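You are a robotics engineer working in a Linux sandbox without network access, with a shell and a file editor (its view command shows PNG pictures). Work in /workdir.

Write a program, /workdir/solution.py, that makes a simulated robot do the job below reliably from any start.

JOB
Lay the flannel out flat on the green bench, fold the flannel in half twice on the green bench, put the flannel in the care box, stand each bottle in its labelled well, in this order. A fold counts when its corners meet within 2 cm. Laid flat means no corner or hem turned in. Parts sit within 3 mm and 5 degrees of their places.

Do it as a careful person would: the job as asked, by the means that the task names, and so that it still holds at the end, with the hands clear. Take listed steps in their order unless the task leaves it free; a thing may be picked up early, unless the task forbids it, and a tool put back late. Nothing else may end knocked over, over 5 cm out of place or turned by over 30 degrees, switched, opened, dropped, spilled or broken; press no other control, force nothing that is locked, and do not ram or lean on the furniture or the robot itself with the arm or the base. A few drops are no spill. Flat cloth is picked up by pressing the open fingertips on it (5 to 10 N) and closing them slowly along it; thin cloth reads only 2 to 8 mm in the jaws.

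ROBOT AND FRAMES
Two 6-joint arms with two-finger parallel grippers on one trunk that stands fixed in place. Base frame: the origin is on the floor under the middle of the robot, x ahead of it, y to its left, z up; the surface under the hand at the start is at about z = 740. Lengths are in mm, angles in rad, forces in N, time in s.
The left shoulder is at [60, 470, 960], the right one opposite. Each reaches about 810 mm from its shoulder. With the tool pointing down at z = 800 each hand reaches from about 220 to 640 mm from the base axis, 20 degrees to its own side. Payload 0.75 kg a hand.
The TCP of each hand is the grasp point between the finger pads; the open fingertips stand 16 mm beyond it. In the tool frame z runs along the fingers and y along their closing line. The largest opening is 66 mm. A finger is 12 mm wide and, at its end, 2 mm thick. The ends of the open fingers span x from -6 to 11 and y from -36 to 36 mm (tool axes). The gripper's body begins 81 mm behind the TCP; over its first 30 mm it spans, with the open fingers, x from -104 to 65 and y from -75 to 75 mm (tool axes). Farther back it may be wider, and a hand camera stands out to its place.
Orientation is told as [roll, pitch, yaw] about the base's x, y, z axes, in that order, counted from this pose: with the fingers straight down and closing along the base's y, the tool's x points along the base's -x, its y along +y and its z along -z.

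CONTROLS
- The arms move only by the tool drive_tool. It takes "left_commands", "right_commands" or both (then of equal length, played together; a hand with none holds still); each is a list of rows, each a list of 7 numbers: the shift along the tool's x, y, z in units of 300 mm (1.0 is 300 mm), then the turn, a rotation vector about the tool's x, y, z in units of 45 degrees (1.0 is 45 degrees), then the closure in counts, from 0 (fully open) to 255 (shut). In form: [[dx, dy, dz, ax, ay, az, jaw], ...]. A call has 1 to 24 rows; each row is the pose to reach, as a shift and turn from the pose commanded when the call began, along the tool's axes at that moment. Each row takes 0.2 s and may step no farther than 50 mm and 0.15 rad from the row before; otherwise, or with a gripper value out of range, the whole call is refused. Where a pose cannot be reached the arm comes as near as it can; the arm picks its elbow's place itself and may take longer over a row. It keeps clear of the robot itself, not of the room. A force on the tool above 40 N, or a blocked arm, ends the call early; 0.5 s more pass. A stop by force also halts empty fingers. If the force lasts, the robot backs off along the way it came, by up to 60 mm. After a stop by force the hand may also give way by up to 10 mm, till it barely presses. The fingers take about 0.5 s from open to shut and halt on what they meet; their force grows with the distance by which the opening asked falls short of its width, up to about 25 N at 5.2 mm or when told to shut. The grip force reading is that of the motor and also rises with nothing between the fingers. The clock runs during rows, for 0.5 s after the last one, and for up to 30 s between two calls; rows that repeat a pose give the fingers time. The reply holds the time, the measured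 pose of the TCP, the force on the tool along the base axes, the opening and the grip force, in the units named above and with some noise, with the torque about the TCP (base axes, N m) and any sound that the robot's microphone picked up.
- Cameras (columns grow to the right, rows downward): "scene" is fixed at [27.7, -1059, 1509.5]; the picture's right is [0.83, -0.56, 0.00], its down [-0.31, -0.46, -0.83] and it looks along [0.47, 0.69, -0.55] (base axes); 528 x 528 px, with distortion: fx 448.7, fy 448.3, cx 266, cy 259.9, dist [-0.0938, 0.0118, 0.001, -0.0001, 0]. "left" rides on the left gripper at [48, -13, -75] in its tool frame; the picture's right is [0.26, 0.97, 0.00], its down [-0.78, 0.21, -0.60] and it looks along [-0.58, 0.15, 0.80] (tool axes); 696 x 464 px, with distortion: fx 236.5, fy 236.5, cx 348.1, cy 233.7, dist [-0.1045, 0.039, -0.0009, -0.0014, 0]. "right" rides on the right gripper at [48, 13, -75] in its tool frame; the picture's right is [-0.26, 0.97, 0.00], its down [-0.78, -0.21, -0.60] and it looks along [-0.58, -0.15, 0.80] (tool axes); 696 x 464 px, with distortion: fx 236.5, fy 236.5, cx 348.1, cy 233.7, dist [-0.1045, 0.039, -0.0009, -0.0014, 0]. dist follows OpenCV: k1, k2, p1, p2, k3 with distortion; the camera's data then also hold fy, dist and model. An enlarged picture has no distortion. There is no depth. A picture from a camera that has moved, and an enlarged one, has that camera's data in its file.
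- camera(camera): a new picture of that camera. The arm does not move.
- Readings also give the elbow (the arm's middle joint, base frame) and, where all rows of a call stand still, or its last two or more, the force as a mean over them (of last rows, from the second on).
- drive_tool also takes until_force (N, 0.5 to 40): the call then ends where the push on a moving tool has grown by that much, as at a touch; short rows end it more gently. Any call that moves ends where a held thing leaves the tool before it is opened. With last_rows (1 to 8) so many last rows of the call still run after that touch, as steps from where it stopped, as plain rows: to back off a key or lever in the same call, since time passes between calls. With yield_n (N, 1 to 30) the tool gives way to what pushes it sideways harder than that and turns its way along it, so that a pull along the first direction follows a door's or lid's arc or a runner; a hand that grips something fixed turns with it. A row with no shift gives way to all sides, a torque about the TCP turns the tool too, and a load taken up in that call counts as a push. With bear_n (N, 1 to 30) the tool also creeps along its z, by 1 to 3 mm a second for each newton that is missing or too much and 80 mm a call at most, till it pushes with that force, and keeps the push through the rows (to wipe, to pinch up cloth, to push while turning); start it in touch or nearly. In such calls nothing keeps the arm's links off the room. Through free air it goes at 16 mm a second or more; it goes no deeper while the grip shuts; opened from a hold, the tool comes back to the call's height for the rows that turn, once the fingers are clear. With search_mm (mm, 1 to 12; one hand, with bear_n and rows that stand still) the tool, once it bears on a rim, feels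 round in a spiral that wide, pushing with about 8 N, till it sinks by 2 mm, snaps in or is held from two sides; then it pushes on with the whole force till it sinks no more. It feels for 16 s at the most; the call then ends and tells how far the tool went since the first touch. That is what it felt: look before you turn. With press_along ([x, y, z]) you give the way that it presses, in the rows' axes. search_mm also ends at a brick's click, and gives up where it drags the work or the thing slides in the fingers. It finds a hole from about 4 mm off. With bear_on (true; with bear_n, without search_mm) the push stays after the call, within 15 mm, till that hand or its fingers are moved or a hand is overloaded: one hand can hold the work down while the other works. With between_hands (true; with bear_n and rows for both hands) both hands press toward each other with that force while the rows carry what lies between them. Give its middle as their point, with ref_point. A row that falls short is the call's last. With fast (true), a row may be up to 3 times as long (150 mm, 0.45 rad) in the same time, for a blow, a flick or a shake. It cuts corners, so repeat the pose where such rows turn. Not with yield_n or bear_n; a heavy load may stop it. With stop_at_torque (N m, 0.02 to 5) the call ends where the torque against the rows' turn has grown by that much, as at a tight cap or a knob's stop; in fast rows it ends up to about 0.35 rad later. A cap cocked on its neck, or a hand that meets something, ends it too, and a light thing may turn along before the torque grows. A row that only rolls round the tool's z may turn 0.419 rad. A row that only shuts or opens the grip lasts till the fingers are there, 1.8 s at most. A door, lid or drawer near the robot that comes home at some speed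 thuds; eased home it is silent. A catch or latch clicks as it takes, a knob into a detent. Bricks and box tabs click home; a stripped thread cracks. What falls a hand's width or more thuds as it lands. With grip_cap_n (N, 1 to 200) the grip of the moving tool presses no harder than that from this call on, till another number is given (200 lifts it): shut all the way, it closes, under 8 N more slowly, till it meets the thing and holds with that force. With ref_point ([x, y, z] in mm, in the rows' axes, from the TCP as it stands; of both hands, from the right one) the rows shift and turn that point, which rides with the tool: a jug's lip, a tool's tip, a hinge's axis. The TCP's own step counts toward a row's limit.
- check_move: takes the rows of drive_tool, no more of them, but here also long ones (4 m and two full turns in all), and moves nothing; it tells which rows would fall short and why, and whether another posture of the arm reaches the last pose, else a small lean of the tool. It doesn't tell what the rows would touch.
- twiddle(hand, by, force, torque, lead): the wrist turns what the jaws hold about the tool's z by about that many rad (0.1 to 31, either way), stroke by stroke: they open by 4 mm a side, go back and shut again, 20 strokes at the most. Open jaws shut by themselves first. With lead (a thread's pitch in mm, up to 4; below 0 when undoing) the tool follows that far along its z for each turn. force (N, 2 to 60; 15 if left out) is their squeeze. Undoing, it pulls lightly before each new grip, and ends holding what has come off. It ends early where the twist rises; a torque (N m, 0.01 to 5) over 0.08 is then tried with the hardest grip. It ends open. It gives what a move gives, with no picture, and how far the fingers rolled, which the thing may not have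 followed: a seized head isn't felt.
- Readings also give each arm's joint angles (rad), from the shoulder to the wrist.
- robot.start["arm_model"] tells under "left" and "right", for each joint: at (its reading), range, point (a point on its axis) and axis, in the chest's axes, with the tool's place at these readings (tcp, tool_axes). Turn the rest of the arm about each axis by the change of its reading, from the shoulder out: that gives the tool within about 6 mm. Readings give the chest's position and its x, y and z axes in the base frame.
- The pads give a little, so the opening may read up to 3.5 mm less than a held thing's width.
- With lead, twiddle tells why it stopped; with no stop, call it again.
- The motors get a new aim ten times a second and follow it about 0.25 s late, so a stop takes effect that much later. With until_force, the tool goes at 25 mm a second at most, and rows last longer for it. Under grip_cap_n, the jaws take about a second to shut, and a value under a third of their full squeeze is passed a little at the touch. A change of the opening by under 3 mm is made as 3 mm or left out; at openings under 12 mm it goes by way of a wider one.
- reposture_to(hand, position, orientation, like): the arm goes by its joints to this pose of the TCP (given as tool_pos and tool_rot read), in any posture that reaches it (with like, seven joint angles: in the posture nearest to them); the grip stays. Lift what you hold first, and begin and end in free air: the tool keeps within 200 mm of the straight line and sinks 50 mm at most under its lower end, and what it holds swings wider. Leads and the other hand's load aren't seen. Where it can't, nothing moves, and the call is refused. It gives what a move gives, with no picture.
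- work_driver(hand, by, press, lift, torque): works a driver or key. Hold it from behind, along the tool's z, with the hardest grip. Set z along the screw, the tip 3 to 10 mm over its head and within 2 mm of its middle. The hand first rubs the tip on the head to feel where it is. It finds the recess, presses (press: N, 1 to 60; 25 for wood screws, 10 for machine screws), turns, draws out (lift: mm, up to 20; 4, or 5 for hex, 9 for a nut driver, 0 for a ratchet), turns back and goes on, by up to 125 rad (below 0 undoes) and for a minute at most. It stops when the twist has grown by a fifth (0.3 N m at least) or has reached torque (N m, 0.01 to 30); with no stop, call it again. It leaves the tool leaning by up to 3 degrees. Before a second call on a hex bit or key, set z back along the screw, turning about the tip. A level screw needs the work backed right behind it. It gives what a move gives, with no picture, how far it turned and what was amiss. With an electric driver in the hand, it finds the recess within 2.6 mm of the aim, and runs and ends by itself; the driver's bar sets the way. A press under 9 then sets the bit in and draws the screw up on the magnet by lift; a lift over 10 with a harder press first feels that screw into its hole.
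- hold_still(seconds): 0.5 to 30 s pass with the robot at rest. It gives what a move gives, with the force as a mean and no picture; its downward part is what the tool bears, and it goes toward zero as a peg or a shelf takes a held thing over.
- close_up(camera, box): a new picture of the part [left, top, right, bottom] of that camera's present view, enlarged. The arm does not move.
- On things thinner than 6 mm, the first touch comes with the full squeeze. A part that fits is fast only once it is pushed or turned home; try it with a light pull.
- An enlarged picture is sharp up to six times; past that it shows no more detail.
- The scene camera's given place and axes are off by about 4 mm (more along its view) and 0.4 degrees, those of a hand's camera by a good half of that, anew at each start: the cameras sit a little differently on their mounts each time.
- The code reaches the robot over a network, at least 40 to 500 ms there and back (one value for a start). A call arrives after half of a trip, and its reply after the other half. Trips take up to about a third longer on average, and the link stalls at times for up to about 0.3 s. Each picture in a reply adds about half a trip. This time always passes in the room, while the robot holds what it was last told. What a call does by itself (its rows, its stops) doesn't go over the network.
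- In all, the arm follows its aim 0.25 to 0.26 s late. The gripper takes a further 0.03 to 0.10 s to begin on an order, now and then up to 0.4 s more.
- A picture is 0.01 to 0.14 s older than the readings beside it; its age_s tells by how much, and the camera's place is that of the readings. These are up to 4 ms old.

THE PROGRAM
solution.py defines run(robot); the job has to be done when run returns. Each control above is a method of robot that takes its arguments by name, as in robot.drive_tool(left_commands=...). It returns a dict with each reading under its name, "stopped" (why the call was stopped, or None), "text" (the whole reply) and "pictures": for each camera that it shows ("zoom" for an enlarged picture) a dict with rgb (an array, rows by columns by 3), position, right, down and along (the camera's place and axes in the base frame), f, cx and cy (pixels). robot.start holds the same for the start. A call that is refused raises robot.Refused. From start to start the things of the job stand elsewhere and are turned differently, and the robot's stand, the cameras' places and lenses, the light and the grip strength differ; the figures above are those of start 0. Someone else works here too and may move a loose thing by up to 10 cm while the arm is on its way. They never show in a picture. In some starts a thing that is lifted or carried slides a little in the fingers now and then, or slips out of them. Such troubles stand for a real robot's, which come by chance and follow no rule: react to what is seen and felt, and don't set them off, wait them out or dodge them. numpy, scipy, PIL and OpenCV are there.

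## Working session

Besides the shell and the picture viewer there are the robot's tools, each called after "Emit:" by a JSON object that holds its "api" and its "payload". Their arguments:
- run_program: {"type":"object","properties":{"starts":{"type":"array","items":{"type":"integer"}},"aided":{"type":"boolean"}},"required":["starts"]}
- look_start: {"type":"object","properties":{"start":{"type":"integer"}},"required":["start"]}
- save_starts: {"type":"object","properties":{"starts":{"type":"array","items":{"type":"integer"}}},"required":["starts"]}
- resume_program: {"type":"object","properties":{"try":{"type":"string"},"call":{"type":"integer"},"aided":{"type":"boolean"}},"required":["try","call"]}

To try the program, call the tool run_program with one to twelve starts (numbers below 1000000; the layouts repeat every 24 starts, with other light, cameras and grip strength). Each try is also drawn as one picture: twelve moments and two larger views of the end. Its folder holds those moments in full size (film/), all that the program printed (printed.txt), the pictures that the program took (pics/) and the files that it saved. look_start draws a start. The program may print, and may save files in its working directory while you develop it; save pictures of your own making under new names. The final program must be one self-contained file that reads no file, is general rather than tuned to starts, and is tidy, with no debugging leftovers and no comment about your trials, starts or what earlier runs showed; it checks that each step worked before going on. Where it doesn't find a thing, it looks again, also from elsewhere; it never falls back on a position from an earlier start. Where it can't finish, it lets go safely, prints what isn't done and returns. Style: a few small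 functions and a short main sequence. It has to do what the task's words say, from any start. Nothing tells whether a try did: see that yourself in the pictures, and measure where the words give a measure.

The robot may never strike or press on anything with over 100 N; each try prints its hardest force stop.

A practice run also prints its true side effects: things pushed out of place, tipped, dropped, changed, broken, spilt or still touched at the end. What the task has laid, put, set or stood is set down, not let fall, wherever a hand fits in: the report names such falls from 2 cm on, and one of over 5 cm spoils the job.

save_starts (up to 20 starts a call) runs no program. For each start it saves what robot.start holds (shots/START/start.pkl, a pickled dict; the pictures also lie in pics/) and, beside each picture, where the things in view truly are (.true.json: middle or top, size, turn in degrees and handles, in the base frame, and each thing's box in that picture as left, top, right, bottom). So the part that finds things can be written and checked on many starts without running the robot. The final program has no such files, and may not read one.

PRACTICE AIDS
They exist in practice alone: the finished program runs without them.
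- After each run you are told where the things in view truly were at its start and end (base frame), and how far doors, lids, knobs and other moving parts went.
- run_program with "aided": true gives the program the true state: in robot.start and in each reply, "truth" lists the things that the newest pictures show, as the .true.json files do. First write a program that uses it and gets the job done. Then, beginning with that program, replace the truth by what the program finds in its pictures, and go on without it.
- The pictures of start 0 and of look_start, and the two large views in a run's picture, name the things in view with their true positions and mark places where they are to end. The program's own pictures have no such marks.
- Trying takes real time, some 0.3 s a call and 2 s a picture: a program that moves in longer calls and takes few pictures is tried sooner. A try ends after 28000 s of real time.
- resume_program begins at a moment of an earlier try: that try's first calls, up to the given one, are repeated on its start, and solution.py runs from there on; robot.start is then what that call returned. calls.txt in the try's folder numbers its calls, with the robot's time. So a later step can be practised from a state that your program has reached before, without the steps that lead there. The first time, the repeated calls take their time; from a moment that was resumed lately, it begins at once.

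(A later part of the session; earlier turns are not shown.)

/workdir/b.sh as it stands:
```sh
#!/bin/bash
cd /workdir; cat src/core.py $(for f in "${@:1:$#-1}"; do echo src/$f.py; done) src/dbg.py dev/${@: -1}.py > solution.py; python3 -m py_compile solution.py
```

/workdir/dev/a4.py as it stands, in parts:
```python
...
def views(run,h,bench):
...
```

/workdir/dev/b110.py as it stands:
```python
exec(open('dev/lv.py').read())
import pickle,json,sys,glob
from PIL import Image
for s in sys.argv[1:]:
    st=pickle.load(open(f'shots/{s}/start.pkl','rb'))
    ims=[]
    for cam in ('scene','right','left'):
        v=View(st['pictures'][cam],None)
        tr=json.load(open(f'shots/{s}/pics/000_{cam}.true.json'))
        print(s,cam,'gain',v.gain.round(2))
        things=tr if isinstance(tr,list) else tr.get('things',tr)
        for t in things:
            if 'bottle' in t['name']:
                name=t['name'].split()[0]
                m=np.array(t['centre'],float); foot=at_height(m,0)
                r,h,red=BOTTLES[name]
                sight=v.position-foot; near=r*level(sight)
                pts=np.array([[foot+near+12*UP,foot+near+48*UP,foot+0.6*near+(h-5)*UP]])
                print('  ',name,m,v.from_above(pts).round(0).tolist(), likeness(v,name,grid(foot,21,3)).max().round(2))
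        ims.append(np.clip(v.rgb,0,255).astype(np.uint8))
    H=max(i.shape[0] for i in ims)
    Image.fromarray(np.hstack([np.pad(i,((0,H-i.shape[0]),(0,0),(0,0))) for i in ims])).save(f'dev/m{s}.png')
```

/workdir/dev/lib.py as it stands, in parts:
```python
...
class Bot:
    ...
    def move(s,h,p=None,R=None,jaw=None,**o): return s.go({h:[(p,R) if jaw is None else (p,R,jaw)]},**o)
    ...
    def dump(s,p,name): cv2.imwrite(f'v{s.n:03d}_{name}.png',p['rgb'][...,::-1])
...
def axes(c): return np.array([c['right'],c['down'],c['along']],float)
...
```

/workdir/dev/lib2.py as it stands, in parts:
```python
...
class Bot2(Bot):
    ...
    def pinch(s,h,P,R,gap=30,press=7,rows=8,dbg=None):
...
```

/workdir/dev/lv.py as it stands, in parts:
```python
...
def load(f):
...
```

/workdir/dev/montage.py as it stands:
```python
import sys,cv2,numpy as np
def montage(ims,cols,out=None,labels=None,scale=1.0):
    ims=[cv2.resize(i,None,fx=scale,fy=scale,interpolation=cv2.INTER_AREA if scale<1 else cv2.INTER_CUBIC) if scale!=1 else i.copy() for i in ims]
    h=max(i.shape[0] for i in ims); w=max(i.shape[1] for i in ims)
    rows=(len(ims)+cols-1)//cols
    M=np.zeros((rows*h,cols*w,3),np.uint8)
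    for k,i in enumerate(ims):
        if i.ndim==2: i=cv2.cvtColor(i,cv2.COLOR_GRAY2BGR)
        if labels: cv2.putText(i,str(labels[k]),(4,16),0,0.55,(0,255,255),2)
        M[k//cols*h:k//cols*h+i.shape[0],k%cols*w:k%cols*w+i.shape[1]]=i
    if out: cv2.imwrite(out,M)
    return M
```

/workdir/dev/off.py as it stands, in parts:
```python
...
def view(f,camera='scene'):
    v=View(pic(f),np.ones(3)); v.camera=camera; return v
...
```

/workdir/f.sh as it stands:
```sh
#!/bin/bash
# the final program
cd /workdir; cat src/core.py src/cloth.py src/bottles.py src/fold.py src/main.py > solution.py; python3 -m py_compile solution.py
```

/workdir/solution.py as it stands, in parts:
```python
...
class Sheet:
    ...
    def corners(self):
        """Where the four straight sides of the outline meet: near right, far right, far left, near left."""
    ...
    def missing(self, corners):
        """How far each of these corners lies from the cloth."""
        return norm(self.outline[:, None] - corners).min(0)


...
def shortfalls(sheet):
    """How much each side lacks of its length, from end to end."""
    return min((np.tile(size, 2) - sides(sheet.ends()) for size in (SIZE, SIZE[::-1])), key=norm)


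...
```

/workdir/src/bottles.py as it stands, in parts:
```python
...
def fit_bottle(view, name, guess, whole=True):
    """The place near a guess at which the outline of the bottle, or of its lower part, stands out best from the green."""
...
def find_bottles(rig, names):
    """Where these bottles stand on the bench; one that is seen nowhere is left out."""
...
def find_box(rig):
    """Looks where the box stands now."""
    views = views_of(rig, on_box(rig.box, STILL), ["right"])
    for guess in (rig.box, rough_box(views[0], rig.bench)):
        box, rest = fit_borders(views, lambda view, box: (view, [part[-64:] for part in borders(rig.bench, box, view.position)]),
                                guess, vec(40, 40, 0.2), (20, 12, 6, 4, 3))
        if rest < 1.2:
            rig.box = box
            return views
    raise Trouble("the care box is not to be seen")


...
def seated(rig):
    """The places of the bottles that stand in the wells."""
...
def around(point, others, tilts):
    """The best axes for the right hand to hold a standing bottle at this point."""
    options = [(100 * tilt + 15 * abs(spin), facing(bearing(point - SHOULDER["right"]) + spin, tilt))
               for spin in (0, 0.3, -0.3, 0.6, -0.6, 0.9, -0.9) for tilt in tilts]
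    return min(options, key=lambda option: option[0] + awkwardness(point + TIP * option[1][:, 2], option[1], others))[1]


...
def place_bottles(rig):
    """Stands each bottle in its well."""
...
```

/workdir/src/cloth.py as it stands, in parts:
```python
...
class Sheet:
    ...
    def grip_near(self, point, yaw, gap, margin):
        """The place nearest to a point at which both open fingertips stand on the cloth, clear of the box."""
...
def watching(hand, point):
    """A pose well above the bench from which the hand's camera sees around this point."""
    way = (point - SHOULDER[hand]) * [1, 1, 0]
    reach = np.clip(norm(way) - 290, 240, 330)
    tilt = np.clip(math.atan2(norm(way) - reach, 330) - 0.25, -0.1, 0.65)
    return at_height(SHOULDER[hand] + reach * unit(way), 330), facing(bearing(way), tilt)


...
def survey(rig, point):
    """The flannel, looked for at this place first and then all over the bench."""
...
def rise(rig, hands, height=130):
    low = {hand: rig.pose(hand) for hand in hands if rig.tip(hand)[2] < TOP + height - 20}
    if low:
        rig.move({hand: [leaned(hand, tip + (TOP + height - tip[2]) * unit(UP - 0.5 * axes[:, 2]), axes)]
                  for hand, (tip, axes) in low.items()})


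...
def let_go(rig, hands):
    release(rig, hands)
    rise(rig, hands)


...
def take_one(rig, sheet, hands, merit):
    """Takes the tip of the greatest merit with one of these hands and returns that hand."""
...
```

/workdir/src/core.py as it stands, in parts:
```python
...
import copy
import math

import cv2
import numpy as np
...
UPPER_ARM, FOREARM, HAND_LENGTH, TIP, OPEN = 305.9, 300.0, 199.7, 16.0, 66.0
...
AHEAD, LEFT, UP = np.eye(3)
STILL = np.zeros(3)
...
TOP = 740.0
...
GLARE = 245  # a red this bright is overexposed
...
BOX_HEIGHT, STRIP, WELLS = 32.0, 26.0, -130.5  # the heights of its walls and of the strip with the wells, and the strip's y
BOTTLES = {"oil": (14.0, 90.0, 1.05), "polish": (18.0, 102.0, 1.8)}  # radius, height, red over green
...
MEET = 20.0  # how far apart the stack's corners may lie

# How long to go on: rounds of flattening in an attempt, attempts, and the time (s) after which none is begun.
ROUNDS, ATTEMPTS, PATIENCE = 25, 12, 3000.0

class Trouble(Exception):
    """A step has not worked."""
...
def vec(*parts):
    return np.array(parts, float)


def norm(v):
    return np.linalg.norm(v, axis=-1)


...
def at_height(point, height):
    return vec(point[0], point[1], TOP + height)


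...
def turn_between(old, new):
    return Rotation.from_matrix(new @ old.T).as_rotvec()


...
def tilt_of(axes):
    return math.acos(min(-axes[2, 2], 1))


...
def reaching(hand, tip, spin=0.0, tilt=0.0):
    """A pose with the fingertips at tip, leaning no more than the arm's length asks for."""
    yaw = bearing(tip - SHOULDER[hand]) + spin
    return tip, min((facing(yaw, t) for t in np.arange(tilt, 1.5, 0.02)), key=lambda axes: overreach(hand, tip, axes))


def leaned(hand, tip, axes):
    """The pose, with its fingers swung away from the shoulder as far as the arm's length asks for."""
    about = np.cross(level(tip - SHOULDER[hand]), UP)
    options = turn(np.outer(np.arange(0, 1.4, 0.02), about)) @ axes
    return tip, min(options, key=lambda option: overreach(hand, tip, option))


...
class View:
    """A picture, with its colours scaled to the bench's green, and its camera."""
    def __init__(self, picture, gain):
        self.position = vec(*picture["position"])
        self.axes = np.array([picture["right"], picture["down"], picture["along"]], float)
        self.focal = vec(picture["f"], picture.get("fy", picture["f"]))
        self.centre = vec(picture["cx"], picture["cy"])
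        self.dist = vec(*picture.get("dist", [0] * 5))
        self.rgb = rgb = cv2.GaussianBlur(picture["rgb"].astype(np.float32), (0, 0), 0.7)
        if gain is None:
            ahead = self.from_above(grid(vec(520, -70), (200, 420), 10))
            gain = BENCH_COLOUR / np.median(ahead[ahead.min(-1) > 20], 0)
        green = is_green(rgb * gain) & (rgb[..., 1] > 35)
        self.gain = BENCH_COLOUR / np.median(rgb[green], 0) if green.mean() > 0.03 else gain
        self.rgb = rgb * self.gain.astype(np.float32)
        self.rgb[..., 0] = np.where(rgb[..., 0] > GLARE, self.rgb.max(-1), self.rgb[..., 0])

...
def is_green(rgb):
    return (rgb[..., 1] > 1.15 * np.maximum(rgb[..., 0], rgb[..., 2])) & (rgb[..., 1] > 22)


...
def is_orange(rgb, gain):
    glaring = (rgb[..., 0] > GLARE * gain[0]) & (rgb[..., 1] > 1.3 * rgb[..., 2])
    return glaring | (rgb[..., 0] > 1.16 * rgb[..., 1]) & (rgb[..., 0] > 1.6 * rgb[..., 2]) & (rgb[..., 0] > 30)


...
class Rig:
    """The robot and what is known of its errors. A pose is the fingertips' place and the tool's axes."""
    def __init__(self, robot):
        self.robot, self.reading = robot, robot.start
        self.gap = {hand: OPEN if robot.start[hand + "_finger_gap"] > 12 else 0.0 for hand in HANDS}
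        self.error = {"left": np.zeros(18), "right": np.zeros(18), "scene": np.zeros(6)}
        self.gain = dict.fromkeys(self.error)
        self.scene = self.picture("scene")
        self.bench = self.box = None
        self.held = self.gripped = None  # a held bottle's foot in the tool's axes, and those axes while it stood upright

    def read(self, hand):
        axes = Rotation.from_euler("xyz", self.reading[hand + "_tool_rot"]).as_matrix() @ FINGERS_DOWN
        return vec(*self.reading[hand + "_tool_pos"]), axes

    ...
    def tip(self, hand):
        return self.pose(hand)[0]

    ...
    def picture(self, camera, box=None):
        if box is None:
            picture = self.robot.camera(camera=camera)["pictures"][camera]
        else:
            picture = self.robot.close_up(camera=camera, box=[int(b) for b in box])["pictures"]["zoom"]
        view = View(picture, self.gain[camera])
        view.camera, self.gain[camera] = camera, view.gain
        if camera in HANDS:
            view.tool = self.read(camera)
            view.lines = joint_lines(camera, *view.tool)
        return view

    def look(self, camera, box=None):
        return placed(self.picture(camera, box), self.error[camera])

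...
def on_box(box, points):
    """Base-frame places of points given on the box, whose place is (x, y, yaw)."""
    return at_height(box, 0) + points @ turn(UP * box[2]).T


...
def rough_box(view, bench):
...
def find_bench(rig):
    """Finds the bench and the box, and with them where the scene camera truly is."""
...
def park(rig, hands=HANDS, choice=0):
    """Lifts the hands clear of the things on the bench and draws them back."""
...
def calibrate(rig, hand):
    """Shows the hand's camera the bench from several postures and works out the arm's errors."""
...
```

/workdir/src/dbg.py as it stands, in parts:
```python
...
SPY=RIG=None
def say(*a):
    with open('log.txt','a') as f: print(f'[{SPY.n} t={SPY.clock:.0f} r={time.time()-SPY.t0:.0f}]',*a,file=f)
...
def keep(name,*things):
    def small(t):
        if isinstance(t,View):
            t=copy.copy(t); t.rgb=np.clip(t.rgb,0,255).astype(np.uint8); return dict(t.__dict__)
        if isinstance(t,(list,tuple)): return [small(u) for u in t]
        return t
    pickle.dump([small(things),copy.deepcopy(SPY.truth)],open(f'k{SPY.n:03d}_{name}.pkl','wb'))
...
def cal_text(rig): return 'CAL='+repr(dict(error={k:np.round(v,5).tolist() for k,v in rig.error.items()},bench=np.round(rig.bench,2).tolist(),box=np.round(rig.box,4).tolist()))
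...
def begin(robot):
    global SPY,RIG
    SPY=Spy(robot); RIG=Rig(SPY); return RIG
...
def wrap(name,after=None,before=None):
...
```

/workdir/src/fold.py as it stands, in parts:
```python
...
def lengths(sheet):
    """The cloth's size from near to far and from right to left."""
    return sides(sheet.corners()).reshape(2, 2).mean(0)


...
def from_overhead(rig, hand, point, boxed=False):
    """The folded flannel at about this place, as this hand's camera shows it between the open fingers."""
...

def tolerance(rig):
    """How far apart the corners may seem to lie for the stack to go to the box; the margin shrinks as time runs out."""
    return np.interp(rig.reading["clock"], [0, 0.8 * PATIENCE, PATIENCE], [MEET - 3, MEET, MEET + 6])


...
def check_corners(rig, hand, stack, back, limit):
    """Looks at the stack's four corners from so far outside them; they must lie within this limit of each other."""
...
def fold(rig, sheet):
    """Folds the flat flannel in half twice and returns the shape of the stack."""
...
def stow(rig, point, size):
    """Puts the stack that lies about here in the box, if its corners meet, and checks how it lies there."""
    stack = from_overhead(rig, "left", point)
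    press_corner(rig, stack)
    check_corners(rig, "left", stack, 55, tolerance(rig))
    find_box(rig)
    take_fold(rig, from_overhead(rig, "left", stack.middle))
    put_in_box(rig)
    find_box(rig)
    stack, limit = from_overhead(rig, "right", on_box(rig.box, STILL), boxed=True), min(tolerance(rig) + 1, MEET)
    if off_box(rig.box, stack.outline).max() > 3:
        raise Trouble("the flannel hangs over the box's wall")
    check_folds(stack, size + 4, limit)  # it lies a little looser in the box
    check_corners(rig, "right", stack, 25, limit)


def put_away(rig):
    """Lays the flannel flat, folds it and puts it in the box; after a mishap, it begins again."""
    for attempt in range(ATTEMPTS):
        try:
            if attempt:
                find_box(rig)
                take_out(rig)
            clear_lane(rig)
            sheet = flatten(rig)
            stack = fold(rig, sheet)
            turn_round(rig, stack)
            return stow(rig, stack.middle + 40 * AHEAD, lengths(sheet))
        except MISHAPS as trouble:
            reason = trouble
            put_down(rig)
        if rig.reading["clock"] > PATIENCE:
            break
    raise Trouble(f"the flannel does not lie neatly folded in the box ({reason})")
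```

```bash
cd /workdir; cat > dev/ga.py <<'E'
exec(open('dev/lv.py').read())
for d in sorted(glob.glob('runs/110_*')+glob.glob('runs/105_*')+glob.glob('runs/117_*')):
    out=[];ref=[]
    for f in sorted(glob.glob(d+'/k*.pkl'),key=lambda f:int(f.split('/k')[1].split('_')[0])):
        kind=f.split('_')[-1][:-4]
        if kind=='survey' and len(ref)>3: continue
        vs=pickle.load(open(f,'rb'))[0][0]
        for v in vs:
            if v['camera']!='right': continue
            g=v['gain']
            if kind=='survey': ref.append(g)
            else:
                r=g/np.median(ref,0) if ref else g; out.append('%s %.2f %.2f %.2f g%.2f'%(kind[:4],r[0]/r[1],r[2]/r[1],r[1],is_green(v['rgb'].astype(float)).mean()))
    print(d[5:],np.median(ref,0),np.ptp(np.array(ref)[:,0]/np.array(ref)[:,1]).round(2),'|'.join(out))
E
timeout 100 python3 dev/ga.py; for s in 109 110 111 114; do echo == $s; grep -E "survey|FLAT|lay|mend" runs/117_start$s/log.txt | cut -c1-215 | tail -7; done
```

```text
105_start84 [1.08 1.28 1.37] 0.0 
105_start85 [0.83 0.96 0.94] 0.01 
105_start86 [1.38 1.54 1.69] 0.01 
105_start87 [0.83 0.97 0.99] 0.0 
105_start88 [0.78 0.88 0.82] 0.0 
105_start89 [0.96 1.1  1.17] 0.0 
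105_start90 [1.06 1.19 1.25] 0.01 
105_start91 [0.66 0.78 0.77] 0.01 
105_start92 [1.09 1.25 1.35] 0.01 
105_start93 [0.82 0.96 0.95] 0.0 
105_start94 [0.92 1.06 1.12] 0.0 
105_start95 [0.92 1.04 1.11] 0.0 
110_start100 [0.88 1.03 1.08] 0.0 neat 0.99 0.98 1.14 g0.50|corn 0.98 0.97 1.47 g0.60
110_start101 [0.92 1.08 1.16] 0.0 neat 0.99 0.98 1.04 g0.50|corn 0.99 0.97 1.27 g0.52
110_start102 [0.76 0.87 0.88] 0.0 neat 1.01 1.01 1.32 g0.50|corn 1.01 1.01 1.59 g0.57
110_start103 [1.03 1.11 1.13] 0.01 neat 0.98 0.97 0.98 g0.51|corn 0.98 0.96 1.12 g0.54
110_start104 [0.95 1.11 1.16] 0.01 neat 0.99 0.98 1.10 g0.50|corn 0.99 0.97 1.32 g0.55
110_start105 [0.92 1.01 0.97] 0.01 neat 0.99 0.98 1.10 g0.50|corn 0.98 0.97 1.23 g0.49
110_start106 [1.11 1.19 1.21] 0.01 neat 0.99 0.98 1.10 g0.50|corn 0.99 0.98 1.40 g0.58
110_start107 [0.98 1.1  1.14] 0.0 neat 0.99 0.98 1.02 g0.51|corn 0.99 0.98 1.17 g0.56
110_start96 [0.78 0.92 0.94] 0.01 neat 0.99 0.99 1.06 g0.50|corn 1.00 1.01 1.33 g0.58
110_start97 [1.09 1.09 1.02] 0.01 neat 0.99 0.98 1.08 g0.50|neat 0.99 0.98 1.06 g0.50|corn 0.99 0.97 1.31 g0.55
110_start98 [1.02 1.1  1.08] 0.0 neat 0.99 0.98 1.12 g0.51
110_start99 [0.97 1.06 1.09] 0.01 neat 1.00 1.00 1.17 g0.51|corn 0.99 0.99 1.56 g0.54
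117_start108 [0.92 1.05 1.11] 0.0 
117_start109 [0.7  0.78 0.77] 0.0 
117_start110 [0.65 0.75 0.76] 0.01 
117_start111 [0.72 0.85 0.86] 0.01 
117_start112 [0.88 0.96 0.91] 0.01 
117_start113 [0.98 1.09 1.13] 0.01 
117_start114 [0.81 0.98 1.  ] 0.0 
117_start116 [1.01 1.12 1.17] 0.0 fit 0.90 1.07 1.27 g0.15|fit 0.91 1.08 1.45 g0.17
117_start117 [1.   1.09 1.06] 0.01 
117_start133 [1.06 1.17 1.19] 0.0 
117_start134 [0.77 0.85 0.85] 0.0 
117_start138 [0.65 0.74 0.68] 0.01 
== 109
[121 t=169 r=495] lay
[144 t=206 r=736] survey area 43227 short [287. -70.  36.  34.] miss [ 1. 28.  1. 21.] bulk [0.0, 0.15, 0.07, 0.01] [[424, 4, 742], [583, -177, 760], [417, 35, 745], [603, 212, 741]] open 0.46 top 771.0
[157 t=234 r=879] lay
[174 t=266 r=1196] survey area 81817 short [72.  4.  8. 13.] miss [10.  3. 10. 13.] bulk [0.03, 0.0, 0.01, 0.01] [[484, -173, 741], [268, -123, 741], [289, 179, 750], [570, 126, 746]] open 0.88 top 768.0
[190 t=295 r=1335] lay
[207 t=328 r=1555] survey area 86011 short [19. 26. 10.  7.] miss [ 4.  2.  8. 14.] bulk [0.05, 0.05, 0.01, 0.0] [[625, -131, 742], [345, -147, 741], [331, 160, 749], [621, 153, 742]] open 0.92 top 763.0
[207 t=328 r=1555] mend [ 352.1 -143. ] [-1. -0.]
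== 110
[171 t=234 r=1090] mend [273.8 237.8] [-0.7  0.7]
[180 t=251 r=1139] survey area 92423 short [ 7. -2. 29. -2.] miss [ 4.  4.  2. 20.] bulk [0.04, 0.0, 0.0, 0.02] [[261, -79, 744], [550, -85, 741], [560, 231, 741], [295, 205, 741]] open 0.98 top 749.0
[198 t=279 r=1266] lay flip
[211 t=304 r=1417] survey area 77204 short [48. -4. 74. 29.] miss [ 8.  9. 19.  9.] bulk [0.21, 0.04, 0.08, 0.06] [[518, -122, 744], [306, -81, 764], [325, 201, 745], [525, 169, 757]] open 0.83 top 766.0
[211 t=304 r=1417] mend [551.9 199.3] [0.8 0.6]
[221 t=320 r=1469] survey area 77690 short [50.  7. 50. 26.] miss [ 7.  9. 11. 10.] bulk [0.21, 0.03, 0.13, 0.06] [[519, -121, 744], [306, -81, 765], [326, 203, 745], [544, 188, 759]] open 0.83 top 765.0
[233 t=343 r=1574] lay
== 111
[170 t=264 r=1108] survey area 90009 short [10. 14. 11.  7.] miss [ 1. 16.  3.  5.] bulk [0.09, 0.01, 0.0, 0.03] [[576, 197, 741], [549, -77, 741], [261, -78, 748], [274, 211, 741]] open 0.95 top 754.0
[170 t=264 r=1108] mend [564.7 -95. ] [ 0.7 -0.7]
[175 t=278 r=1157] mend [574.7 191.3] [ 1. -0.]
[181 t=293 r=1202] mend [266.1 203.5] [-1.  0.]
[194 t=312 r=1269] survey area 90551 short [ 7. 14.  7. 10.] miss [ 1. 16.  2.  4.] bulk [0.09, 0.01, 0.0, 0.02] [[575, 198, 741], [552, -77, 741], [261, -78, 747], [270, 210, 741]] open 0.96 top 753.0
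[229 t=368 r=1568] survey area 88967 short [25. -0. 10. 34.] miss [11. 14.  4. 15.] bulk [0.0, 0.21, 0.0, 0.0] [[569, 202, 741], [539, -76, 741], [257, -61, 741], [269, 199, 741]] open 0.94 top 758.0
[229 t=368 r=1568] mend [265.3 -71.1] [ 0. -1.]
== 114
[185 t=279 r=1070] lay
[202 t=313 r=1277] survey area 89608 short [14. 23. 34.  7.] miss [13.  9. 29.  9.] bulk [0.04, 0.03, 0.15, 0.08] [[666, -42, 741], [384, -49, 741], [381, 261, 749], [637, 231, 741]] open 0.95 top 759.0
[202 t=313 r=1277] mend [368.7 -33.4] [-1.  0.]
[207 t=328 r=1327] mend [662.3 271.7] [0.7 0.7]
[216 t=344 r=1383] survey area 91298 short [10. 13. 22.  5.] miss [11.  7. 17.  7.] bulk [0.04, 0.03, 0.02, 0.08] [[666, -42, 741], [378, -48, 741], [381, 261, 749], [651, 245, 741]] open 0.99 top 753.0
[216 t=344 r=1384] mend [666.4 270.5] [0.7 0.7]
[225 t=361 r=1442] survey area 91402 short [10. 11. 26.  2.] miss [ 9.  8. 16.  8.] bulk [0.04, 0.03, 0.02, 0.09] [[666, -42, 741], [378, -48, 741], [384, 263, 749], [655, 243, 741]] open 0.98 top 752.0
```

```bash
cd /workdir; sed -n '1249,1272p;1302,1325p' runs/115_start110/calls.txt | awk '{printf "%s %s +%.1f | ",$1,substr($4,1,2),$2-t; t=$2} NR==24{print ""}'; echo; cat > dev/t110.py <<'E'
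exec(open('dev/lv.py').read())
box=vec(418,-254,-0.035)
def rows(a,b,step=42): 
    return math.ceil(max(norm((a[0]-TIP*a[1][:,2])-(b[0]-TIP*b[1][:,2]))/step,norm(turn_between(a[1],b[1]))/.12,1))
w0=watching('right',on_box(box,STILL)); l1=watching('right',vec(648,-280,740)); l2=watching('right',vec(648,-10,740)); w=watching('right',on_box(box,vec(-60,WELLS,0)))
print(rows(w0,l1),rows(l1,l2),rows(l2,w))
for name,foot,oth in (('polish',vec(587,-429,740),[vec(650,-285,740)]),('oil',vec(650,-285,740),[vec(587,-429,740)]),('oil',vec(650,-285,740),[vec(362,-383,744)]),('polish',vec(587,-429,740),[vec(472,-387,744)])):
    h=BOTTLES[name][1]; ax=around(at_height(foot,h-36),oth,np.arange(0,1.2,.04))
    p=(at_height(foot,h-36)+110*(UP-1.2*ax[:,2]*[1,1,0]),ax); up=leaned('right',p[0]+120*UP-30*ax[:,2],ax)
    print(name,p[0],tilt_of(ax),rows(w,p),rows(up,watching('right',at_height(up[0],0))))
E
python3 dev/t110.py; grep -E "fit " runs/117_start116/log.txt | cut -c1-120;  grep -E "TROUBLE|fallen|STOOD" runs/117_*/log.txt | cut -c1-170
```

```text
1249 cl +1986.4 | 1250 dr +3.5 | 1251 ca +0.1 | 1252 cl +0.2 | 1253 cl +0.3 | 1254 dr +1.3 | 1255 ca +0.0 | 1256 cl +0.2 | 1257 dr +1.9 | 1258 ca +0.0 | 1259 cl +0.2 | 1260 dr +2.2 | 1261 ca +0.1 | 1262 cl +0.2 | 1263 dr +2.5 | 1264 ca +0.1 | 1265 dr +1.3 | 1266 dr +1.8 | 1267 dr +2.0 | 1268 ca +0.1 | 1269 cl +0.1 | 1270 dr +1.5 | 1271 cl +0.1 | 1272 dr +2.9 | 
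1302 dr +40.0 | 1303 ca +0.1 | 1304 cl +0.1 | 1305 cl +0.3 | 1306 dr +1.3 | 1307 ca +0.1 | 1308 cl +0.3 | 1309 dr +1.6 | 1310 ca +0.1 | 1311 cl +0.2 | 1312 dr +2.2 | 1313 ca +0.1 | 1314 cl +0.1 | 1315 dr +2.6 | 1316 ca +0.1 | 1317 dr +1.3 | 1318 dr +1.8 | 1319 dr +2.0 | 1320 ca +0.1 | 1321 cl +0.1 | 1322 dr +1.5 | 1323 cl +0.1 | 1324 dr +3.2 | 1325 ca +0.0 | 
3 4 7
polish [ 587. -429.  916.] 0.0 8 7
oil [ 615.19 -295.91  904.  ] 0.2800000000000002 9 7
oil [ 615.19 -295.91  904.  ] 0.2800000000000002 9 7
polish [ 587. -429.  916.] 0.0 8 7
[63 t=76 r=140] fit polish err [-5.5  1.6] moved [-1.9 -4.1] contrast 0.56 True
[65 t=78 r=144] fit polish err [-5.2  1.3] moved [ 0.3 -0.3] contrast 0.57 True
[72 t=86 r=161] fit polish err [-5.4  1.5] moved [-0.2  1.2] contrast 1.00 False
runs/117_start111/log.txt:[221 t=357 r=1501] TROUBLE the fingers do not get hold of the flannel
runs/117_start117/log.txt:[72 t=82 r=163] TROUBLE stopped in row 5 (right hand): the held thing left the tool; the commanded pose is now the measured one
runs/117_start117/log.txt:[109 t=134 r=275] fallen polish None [ 636. -299.  791.]
runs/117_start117/log.txt:[109 t=134 r=275] STOOD polish False
```

```bash
cd /workdir; cat > dev/w7.py <<'E'
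LIMIT=400
class Abort(Exception): pass
_drive=Rig.drive
def _d(s,*a,**k):
    if time.time()-SPY.t0>LIMIT: raise Abort()
    return _drive(s,*a,**k)
Rig.drive=_d
wrap('fit_bottle',lambda r,view,name,guess,whole=True: (keep('fit',[view],name,guess,whole),dump(view,'fit')))
wrap('views_of',lambda r,rig,*a: (keep('views',r,rig.bench,rig.box),dump(r[0],'view')))
def run(robot):
    rig=begin(robot); park(rig); find_bench(rig); calibrate(rig,'right'); say(cal_text(rig))
    try:
        seated(rig); feet=find_bottles(rig,BOTTLES)
        for name,other in (('oil','polish'),('polish','oil')):
            h=BOTTLES[name][1]; foot=feet[name]; axes=around(at_height(foot,h-36),[feet[other]],np.arange(0,1.2,0.04))
            rig.move({"right": [(at_height(foot, h - 36) + 110 * (UP - 1.2 * axes[:, 2] * [1, 1, 0]), axes)]}); fit_bottle(rig.look('right'),name,foot)
        rise(rig,['right'],250); park(rig); calibrate(rig,'left')
        sheet=survey(rig,vec(450,250,TOP)); hand=take_one(rig,sheet,['left'],lambda tip,*_: -tip[1])
        rig.move({'left':[reaching('left',p) for p in (at_height(rig.tip('left'),30),vec(400,-60,TOP+30),vec(400,-60,TOP+20))]},30); let_go(rig,['left']); park(rig,['left'])
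        sheet=survey(rig,vec(420,20,TOP)); pinch(rig,{'right':reaching('right',sheet.grip_near(sheet.middle,0,44,5))},44)
        rig.move({'right':[reaching('right',p) for p in (at_height(rig.tip('right'),250),on_box(rig.box,vec(0,0,250)),on_box(rig.box,vec(0,-30,45)))]}); let_go(rig,['right'])
        from_overhead(rig,'right',on_box(rig.box,STILL),True)
        place_bottles(rig); say('BOTTLES')
    except (Trouble,Abort): pass
E
./b.sh cloth bottles fold main w7
```

```text
(no output)
```

Emit:
{"api": "run_program", "payload": {"starts": [110], "aided": true}}

```text
start 110: the program ran to its end; ended at 134 s after 97 calls; force stops 0; side effects: none; picture: runs/118_start110/film.png
truly, at the start (base frame, mm): flannel middle [449.0, 288.0, 760.0], its own corners [[500.0, 277.0, 741.0], [446.0, 199.0, 741.0], [367.0, 279.0, 749.0], [436.0, 430.0, 741.0]], 23% lying open; green bench top [548.0, 20.0, 740.0], turned -90.0 degrees; care box top [418.0, -244.0, 744.0], turned -90.0 degrees; polish bottle middle [581.0, -433.0, 791.0], turned -155.0 degrees; oil bottle middle [648.0, -292.0, 785.0], turned 88.0 degrees; saddle middle [458.0, -780.0, 747.0], turned -95.0 degrees; height wheel middle [413.0, -845.0, 744.0], turned -90.0 degrees; saddle middle [508.0, -780.0, 747.0], turned -91.0 degrees; tailpiece middle [523.0, -835.0, 747.0], turned -92.0 degrees; saddle middle [558.0, -780.0, 747.0], turned -87.0 degrees; bridge bar middle [523.0, -895.0, 745.0], turned -88.0 degrees; saddle middle [608.0, -780.0, 747.0], turned -83.0 degrees; wooden thumb rest middle [628.0, -865.0, 748.0], turned -90.0 degrees
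truly, at the end (base frame, mm): flannel middle [391.0, -280.0, 766.0], its own corners [[354.0, -269.0, 745.0], [347.0, -276.0, 745.0], [369.0, -211.0, 746.0], [443.0, -306.0, 745.0]], 17% lying open; green bench top [548.0, 20.0, 740.0], turned -90.0 degrees; care box top [418.0, -244.0, 744.0], turned -90.0 degrees; polish bottle middle [581.0, -433.0, 791.0], turned -155.0 degrees; oil bottle middle [648.0, -292.0, 785.0], turned 88.0 degrees; care box middle [418.0, -270.0, 756.0], turned -90.0 degrees
```

```bash
cd /workdir; d=$(ls -d runs/*_start110 | tail -1); echo $d; grep -v CAL= $d/log.txt | cut -c1-170
```

```text
runs/118_start110
[33 t=35 r=62] box [ 419.9 -237.1] 0.002 [418.0, -244.0, 744.0]
[34 t=35 r=63] seated []
[40 t=39 r=72] bottles {'oil': ([650.0, -285.0], 7), 'polish': ([587.0, -429.0], 7)}
[42 t=42 r=77] fit oil err [0.9 6.6] moved [-0.6 -0.7] contrast 0.88 True
[44 t=43 r=80] fit polish err [0.2 7.4] moved [-5.3  3. ] contrast 0.91 True
[75 t=80 r=150] survey area 19546 short [232.  91. 266.  74.] miss [112.   8.  15.   2.] bulk [0.0, 0.51, 0.16, 0.09] [[500, 277, 741], [446, 199, 741], [367, 279, 749], 
[80 t=90 r=201] pinch True 38 [('l', [481.0, 211.0], 4.7, 'd', 17)]
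[88 t=108 r=260] survey area 19966 short [292.  58. 202.  81.] miss [ 6.  2. 17. 23.] bulk [0.13, 0.36, 0.04, 0.04] [[464, 17, 741], [374, -36, 741], [364, 123, 747], [51
[94 t=127 r=352] pinch True 44 [('r', [437.0, 73.0], 3.6, 'd', 59)]
```

```bash
cd /workdir; cat > dev/gb.py <<'E'
exec(open('dev/lv.py').read())
for f in sorted(glob.glob('runs/118_start110/k*.pkl'))+sorted(glob.glob('runs/110_start{}/k*corner.pkl'.format('10[25]')))+sorted(glob.glob('runs/117_start110/k1[78]*.pkl')):
    for v in pickle.load(open(f,'rb'))[0][0]:
        if v['camera']!='right': continue
        g=v['gain']; rgb=v['rgb'].astype(float); raw=rgb/g
        o=is_orange(rgb,g); gr=is_green(rgb)
        print(f[5:],rgb.shape,g,'green %.2f'%gr.mean(),np.percentile(raw[gr],[50,99],axis=0).round().tolist(),'orange %.3f'%o.mean(),np.percentile(raw[o],[50,95],axis=0).round().tolist() if o.any() else '')
E
python3 dev/gb.py; ls runs/118_start110/pics | tail -5; ls runs/118_start110/film
```

```text
118_start110/k033_views.pkl (464, 696, 3) [0.58 0.68 0.67] green 0.15 [[135.0, 156.0, 116.0], [175.0, 183.0, 140.0]] orange 0.374 [[282.0, 240.0, 171.0], [298.0, 253.0, 194.0]]
118_start110/k037_views.pkl (464, 696, 3) [0.67 0.77 0.78] green 0.19 [[126.0, 148.0, 108.0], [156.0, 178.0, 135.0]] orange 0.238 [[264.0, 228.0, 162.0], [283.0, 245.0, 183.0]]
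118_start110/k040_views.pkl (464, 696, 3) [0.6 0.7 0.7] green 0.21 [[134.0, 156.0, 116.0], [162.0, 183.0, 140.0]] orange 0.289 [[278.0, 239.0, 178.0], [293.0, 251.0, 193.0]]
118_start110/k042_fit.pkl (464, 696, 3) [0.69 0.8  0.81] green 0.34 [[122.0, 143.0, 104.0], [149.0, 172.0, 130.0]] orange 0.101 [[257.0, 222.0, 158.0], [272.0, 236.0, 174.0]]
118_start110/k044_fit.pkl (464, 696, 3) [0.73 0.86 0.87] green 0.26 [[114.0, 131.0, 96.0], [148.0, 171.0, 128.0]] orange 0.299 [[260.0, 221.0, 161.0], [287.0, 244.0, 174.0]]
118_start110/k075_survey.pkl (464, 696, 3) [0.53 0.63 0.62] green 0.16 [[142.0, 167.0, 123.0], [193.0, 195.0, 151.0]] orange 0.169 [[284.0, 241.0, 183.0], [299.0, 254.0, 199.0]]
118_start110/k075_views.pkl (464, 696, 3) [0.53 0.63 0.62] green 0.16 [[142.0, 167.0, 123.0], [193.0, 195.0, 151.0]] orange 0.169 [[284.0, 241.0, 183.0], [299.0, 254.0, 199.0]]
118_start110/k088_survey.pkl (464, 696, 3) [0.55 0.65 0.63] green 0.16 [[137.0, 160.0, 117.0], [185.0, 192.0, 148.0]] orange 0.235 [[287.0, 243.0, 183.0], [300.0, 254.0, 200.0]]
118_start110/k088_views.pkl (464, 696, 3) [0.55 0.65 0.63] green 0.16 [[137.0, 160.0, 117.0], [185.0, 192.0, 148.0]] orange 0.235 [[287.0, 243.0, 183.0], [300.0, 254.0, 200.0]]
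110_start102/k257_corner.pkl (460, 696, 3) [1.21 1.38 1.41] green 0.57 [[69.0, 83.0, 60.0], [91.0, 108.0, 79.0]] orange 0.152 [[155.0, 81.0, 33.0], [179.0, 96.0, 45.0]]
110_start105/k316_corner.pkl (460, 696, 3) [1.11 1.24 1.15] green 0.49 [[76.0, 91.0, 73.0], [103.0, 122.0, 98.0]] orange 0.150 [[150.0, 83.0, 42.0], [185.0, 103.0, 56.0]]
117_start110/k171_survey.pkl (464, 696, 3) [0.7  0.81 0.82] green 0.13 [[121.0, 141.0, 102.0], [147.0, 164.0, 125.0]] orange 0.145 [[254.0, 187.0, 114.0], [271.0, 235.0, 175.0]]
117_start110/k180_survey.pkl (464, 696, 3) [0.7  0.81 0.82] green 0.13 [[120.0, 142.0, 103.0], [146.0, 164.0, 126.0]] orange 0.152 [[254.0, 189.0, 116.0], [272.0, 236.0, 177.0]]
102_left.png
103_right.json
103_right.png
104_zoom.json
104_zoom.png
00_0s.png
01_3s.png
02_16s.png
03_29s.png
04_41s.png
05_54s.png
06_65s.png
07_80s.png
08_90s.png
09_108s.png
10_127s.png
11_134s.png
```

```bash
cd /workdir; cat > dev/gc.py <<'E'
exec(open('dev/lv.py').read())
run='runs/118_start110'
def raw(f):
    d=json.load(open(f)); d['rgb']=cv2.imread(f[:-4]+'png')[...,::-1]; return d
fs=sorted(glob.glob(run+'/pics/*right.json')); z=raw(run+'/pics/104_zoom.json'); r=raw(run+'/pics/103_right.json')
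g=np.array([.55,.65,.63]); v1=View(r,g); v2=View(z,v1.gain); print(v1.gain,v2.gain,is_green(v2.rgb).mean())
print([f[-14:-11] for f in fs])
for g0 in (v2.gain,vec(.33,.45,.5),vec(.33,.45,.7)):
    g=g0; out=[]
    for f in fs[9:15]:
        v=View(raw(f),g); g=v.gain; out.append(g.round(2).tolist())
    print(out)
ims=[r['rgb'],cv2.resize(z['rgb'],(464*z['rgb'].shape[1]//z['rgb'].shape[0],464)),raw(fs[13])['rgb']]
cv2.imwrite('dev/m0.png',np.hstack(ims)[...,::-1])
E
python3 dev/gc.py
```

```text
[0.55 0.64 0.63] [1.11 1.25 1.26] 0.6121190599173554
['000', '008', '012', '015', '019', '022', '026', '029', '033', '037', '041', '044', '048', '050', '086', '103']
[[0.63, 0.73, 0.73], [0.67, 0.77, 0.78], [0.6, 0.7, 0.7], [0.69, 0.8, 0.81], [0.73, 0.86, 0.87], [0.53, 0.63, 0.62]]
[[0.33, 0.49, 0.51], [0.34, 0.54, 0.58], [0.34, 0.53, 0.55], [0.6, 0.71, 0.71], [0.72, 0.85, 0.85], [0.54, 0.63, 0.62]]
[[0.33, 0.45, 0.7], [0.33, 0.45, 0.7], [0.33, 0.45, 0.7], [0.33, 0.45, 0.7], [0.33, 0.45, 0.7], [0.33, 0.45, 0.7]]
```

View /workdir/dev/m0.png

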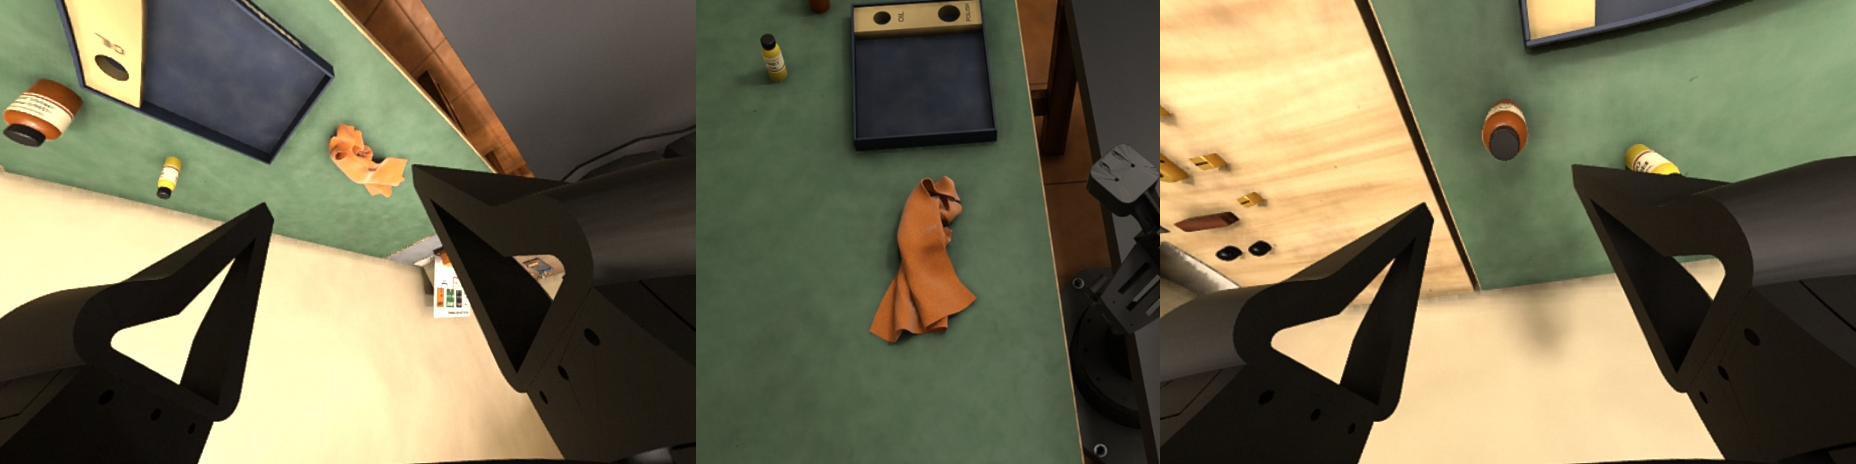

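```bash
cd /workdir; python3 - <<'E'
def sub(p,*pairs):
    s=open(p).read()
    for a,b in pairs:
        assert s.count(a)==1,(p,a,s.count(a)); s=s.replace(a,b)
    open(p,'w').write(s)
sub('src/core.py',
 ("import math\n","import math\nimport time\n"),
 ("green = is_green(rgb * gain) & (rgb[..., 1] > 35)","green = is_green(rgb * gain) & (rgb[..., 1] > 35) & (rgb[..., 0] < 0.9 * GLARE)"),
 ("        view.camera, self.gain[camera] = camera, view.gain\n","        view.camera = camera\n        if box is None:\n            self.gain[camera] = view.gain\n"),
 ("and the time (s) after which none is begun.\nROUNDS, ATTEMPTS, PATIENCE = 25, 12, 3000.0","and the real time (s) after which none is begun.\nROUNDS, ATTEMPTS, PATIENCE = 25, 30, 17000.0"),
 ("        self.robot, self.reading = robot, robot.start\n","        self.robot, self.reading, self.begun = robot, robot.start, time.monotonic()\n"),
 ("    def read(self, hand):\n","    def late(self):\n        return time.monotonic() - self.begun > PATIENCE\n\n    def read(self, hand):\n"))
sub('src/fold.py',
 ('''def tolerance(rig):
    """How far apart the corners may seem to lie for the stack to go to the box; the margin shrinks as time runs out."""
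    return np.interp(rig.reading["clock"], [0, 0.8 * PATIENCE, PATIENCE], [MEET - 3, MEET, MEET + 6])
''','''def tolerance(rig, boxed=False):
    """How far apart the corners may seem to lie. The margin shrinks with time; the last stack is judged in the box alone."""
    limit = np.interp(rig.reading["clock"], [0, 2400, 8000], [MEET - 3, MEET, MEET + 4])
    return limit + 1 if boxed else math.inf if rig.late() else limit
'''),
 ('''    stack, limit = from_overhead(rig, "right", on_box(rig.box, STILL), boxed=True), min(tolerance(rig) + 1, MEET)
''','''    stack, limit = from_overhead(rig, "right", on_box(rig.box, STILL), boxed=True), tolerance(rig, boxed=True)
'''),
 ('check_corners(rig, "right", stack, 25, limit)','check_corners(rig, "right", stack, 25, min(limit, MEET))'),
 ('if rig.reading["clock"] > PATIENCE:','if rig.late():'))
sub('src/bottles.py',
 ("    for guess in (rig.box, rough_box(views[0], rig.bench)):\n","    for guess in (rig.box, *(rough_box(views[0], rig.bench) + np.outer([0, 0.35, -0.35], UP))):\n"))
E
./f.sh; cp solution.py dev/final2.py; python3 dev/gc.py | tail -3; python3 dev/b110.py 110 116 | grep -A2 scene
python3 - <<'E'
import time,calendar
left=calendar.timegm((2026,12,26,11,32,0))-time.time(); limit=int(left-720); print(left,limit)
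s=open('/workdir/dev/final2.py').read()
s+=f'''

# ---- practice only: a shorter patience, a cut-off, and notes
PATIENCE = {limit-2400}
class CutOff(Exception): pass
_drive, _run, _init, _uneven, _spread, _flatten = Rig.drive, run, Trouble.__init__, unevenness, spread, flatten
NOW = [0, 0]
def note(*a): print("[%d s, real %d]" % tuple(NOW), *a)
def drive(rig, *a, **k):
    NOW[:] = rig.reading["clock"], time.monotonic() - rig.begun
    if NOW[1] > {limit}: raise CutOff()
    return _drive(rig, *a, **k)
Rig.drive = drive
def init(s, *a): _init(s, *a); note("trouble", *a)
Trouble.__init__ = init
def unevenness(stack, size):
    r = _uneven(stack, size); note("uneven %.0f" % r, (lengths(stack) - size / 2).round(1), stack.missing(stack.corners()).max().round()); return r
def spread(*a):
    r = _spread(*a); note("spread %.0f" % r); return r
def flatten(rig):
    r = _flatten(rig); note("flat", shortfalls(r).round()); return r
def run(robot):
    try: _run(robot)
    except CutOff: note("CUT OFF")
'''
open('/workdir/solution.py','w').write(s)
E
python3 -m py_compile solution.py; python3 -m pyflakes dev/final2.py 2>/dev/null | head
```

```text
[[0.63, 0.73, 0.73], [0.67, 0.78, 0.78], [0.63, 0.73, 0.73], [0.69, 0.8, 0.81], [0.74, 0.87, 0.87], [0.59, 0.69, 0.69]]
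[[0.62, 0.73, 0.72], [0.67, 0.78, 0.78], [0.63, 0.73, 0.73], [0.69, 0.8, 0.81], [0.74, 0.87, 0.87], [0.59, 0.69, 0.69]]
[[0.33, 0.45, 0.7], [0.33, 0.45, 0.7], [0.33, 0.45, 0.7], [0.33, 0.45, 0.7], [0.33, 0.45, 0.7], [0.33, 0.45, 0.7]]
110 scene gain [1.2  1.35 1.37]
   polish [ 581. -433.  791.] [[[53.0, 27.0, 7.0], [167.0, 168.0, 126.0], [36.0, 30.0, 20.0]]] 1.0
   oil [ 648. -292.  785.] [[[102.0, 96.0, 38.0], [143.0, 139.0, 85.0], [33.0, 35.0, 24.0]]] 0.66
--
116 scene gain [1.33 1.46 1.53]
   polish [ 747. -300.  791.] [[[23.0, 17.0, 10.0], [96.0, 77.0, 44.0], [55.0, 35.0, 16.0]]] 1.0
   oil [ 559. -325.  785.] [[[57.0, 64.0, 33.0], [97.0, 93.0, 58.0], [69.0, 68.0, 31.0]]] 0.75
5944.547232627869 5224
```

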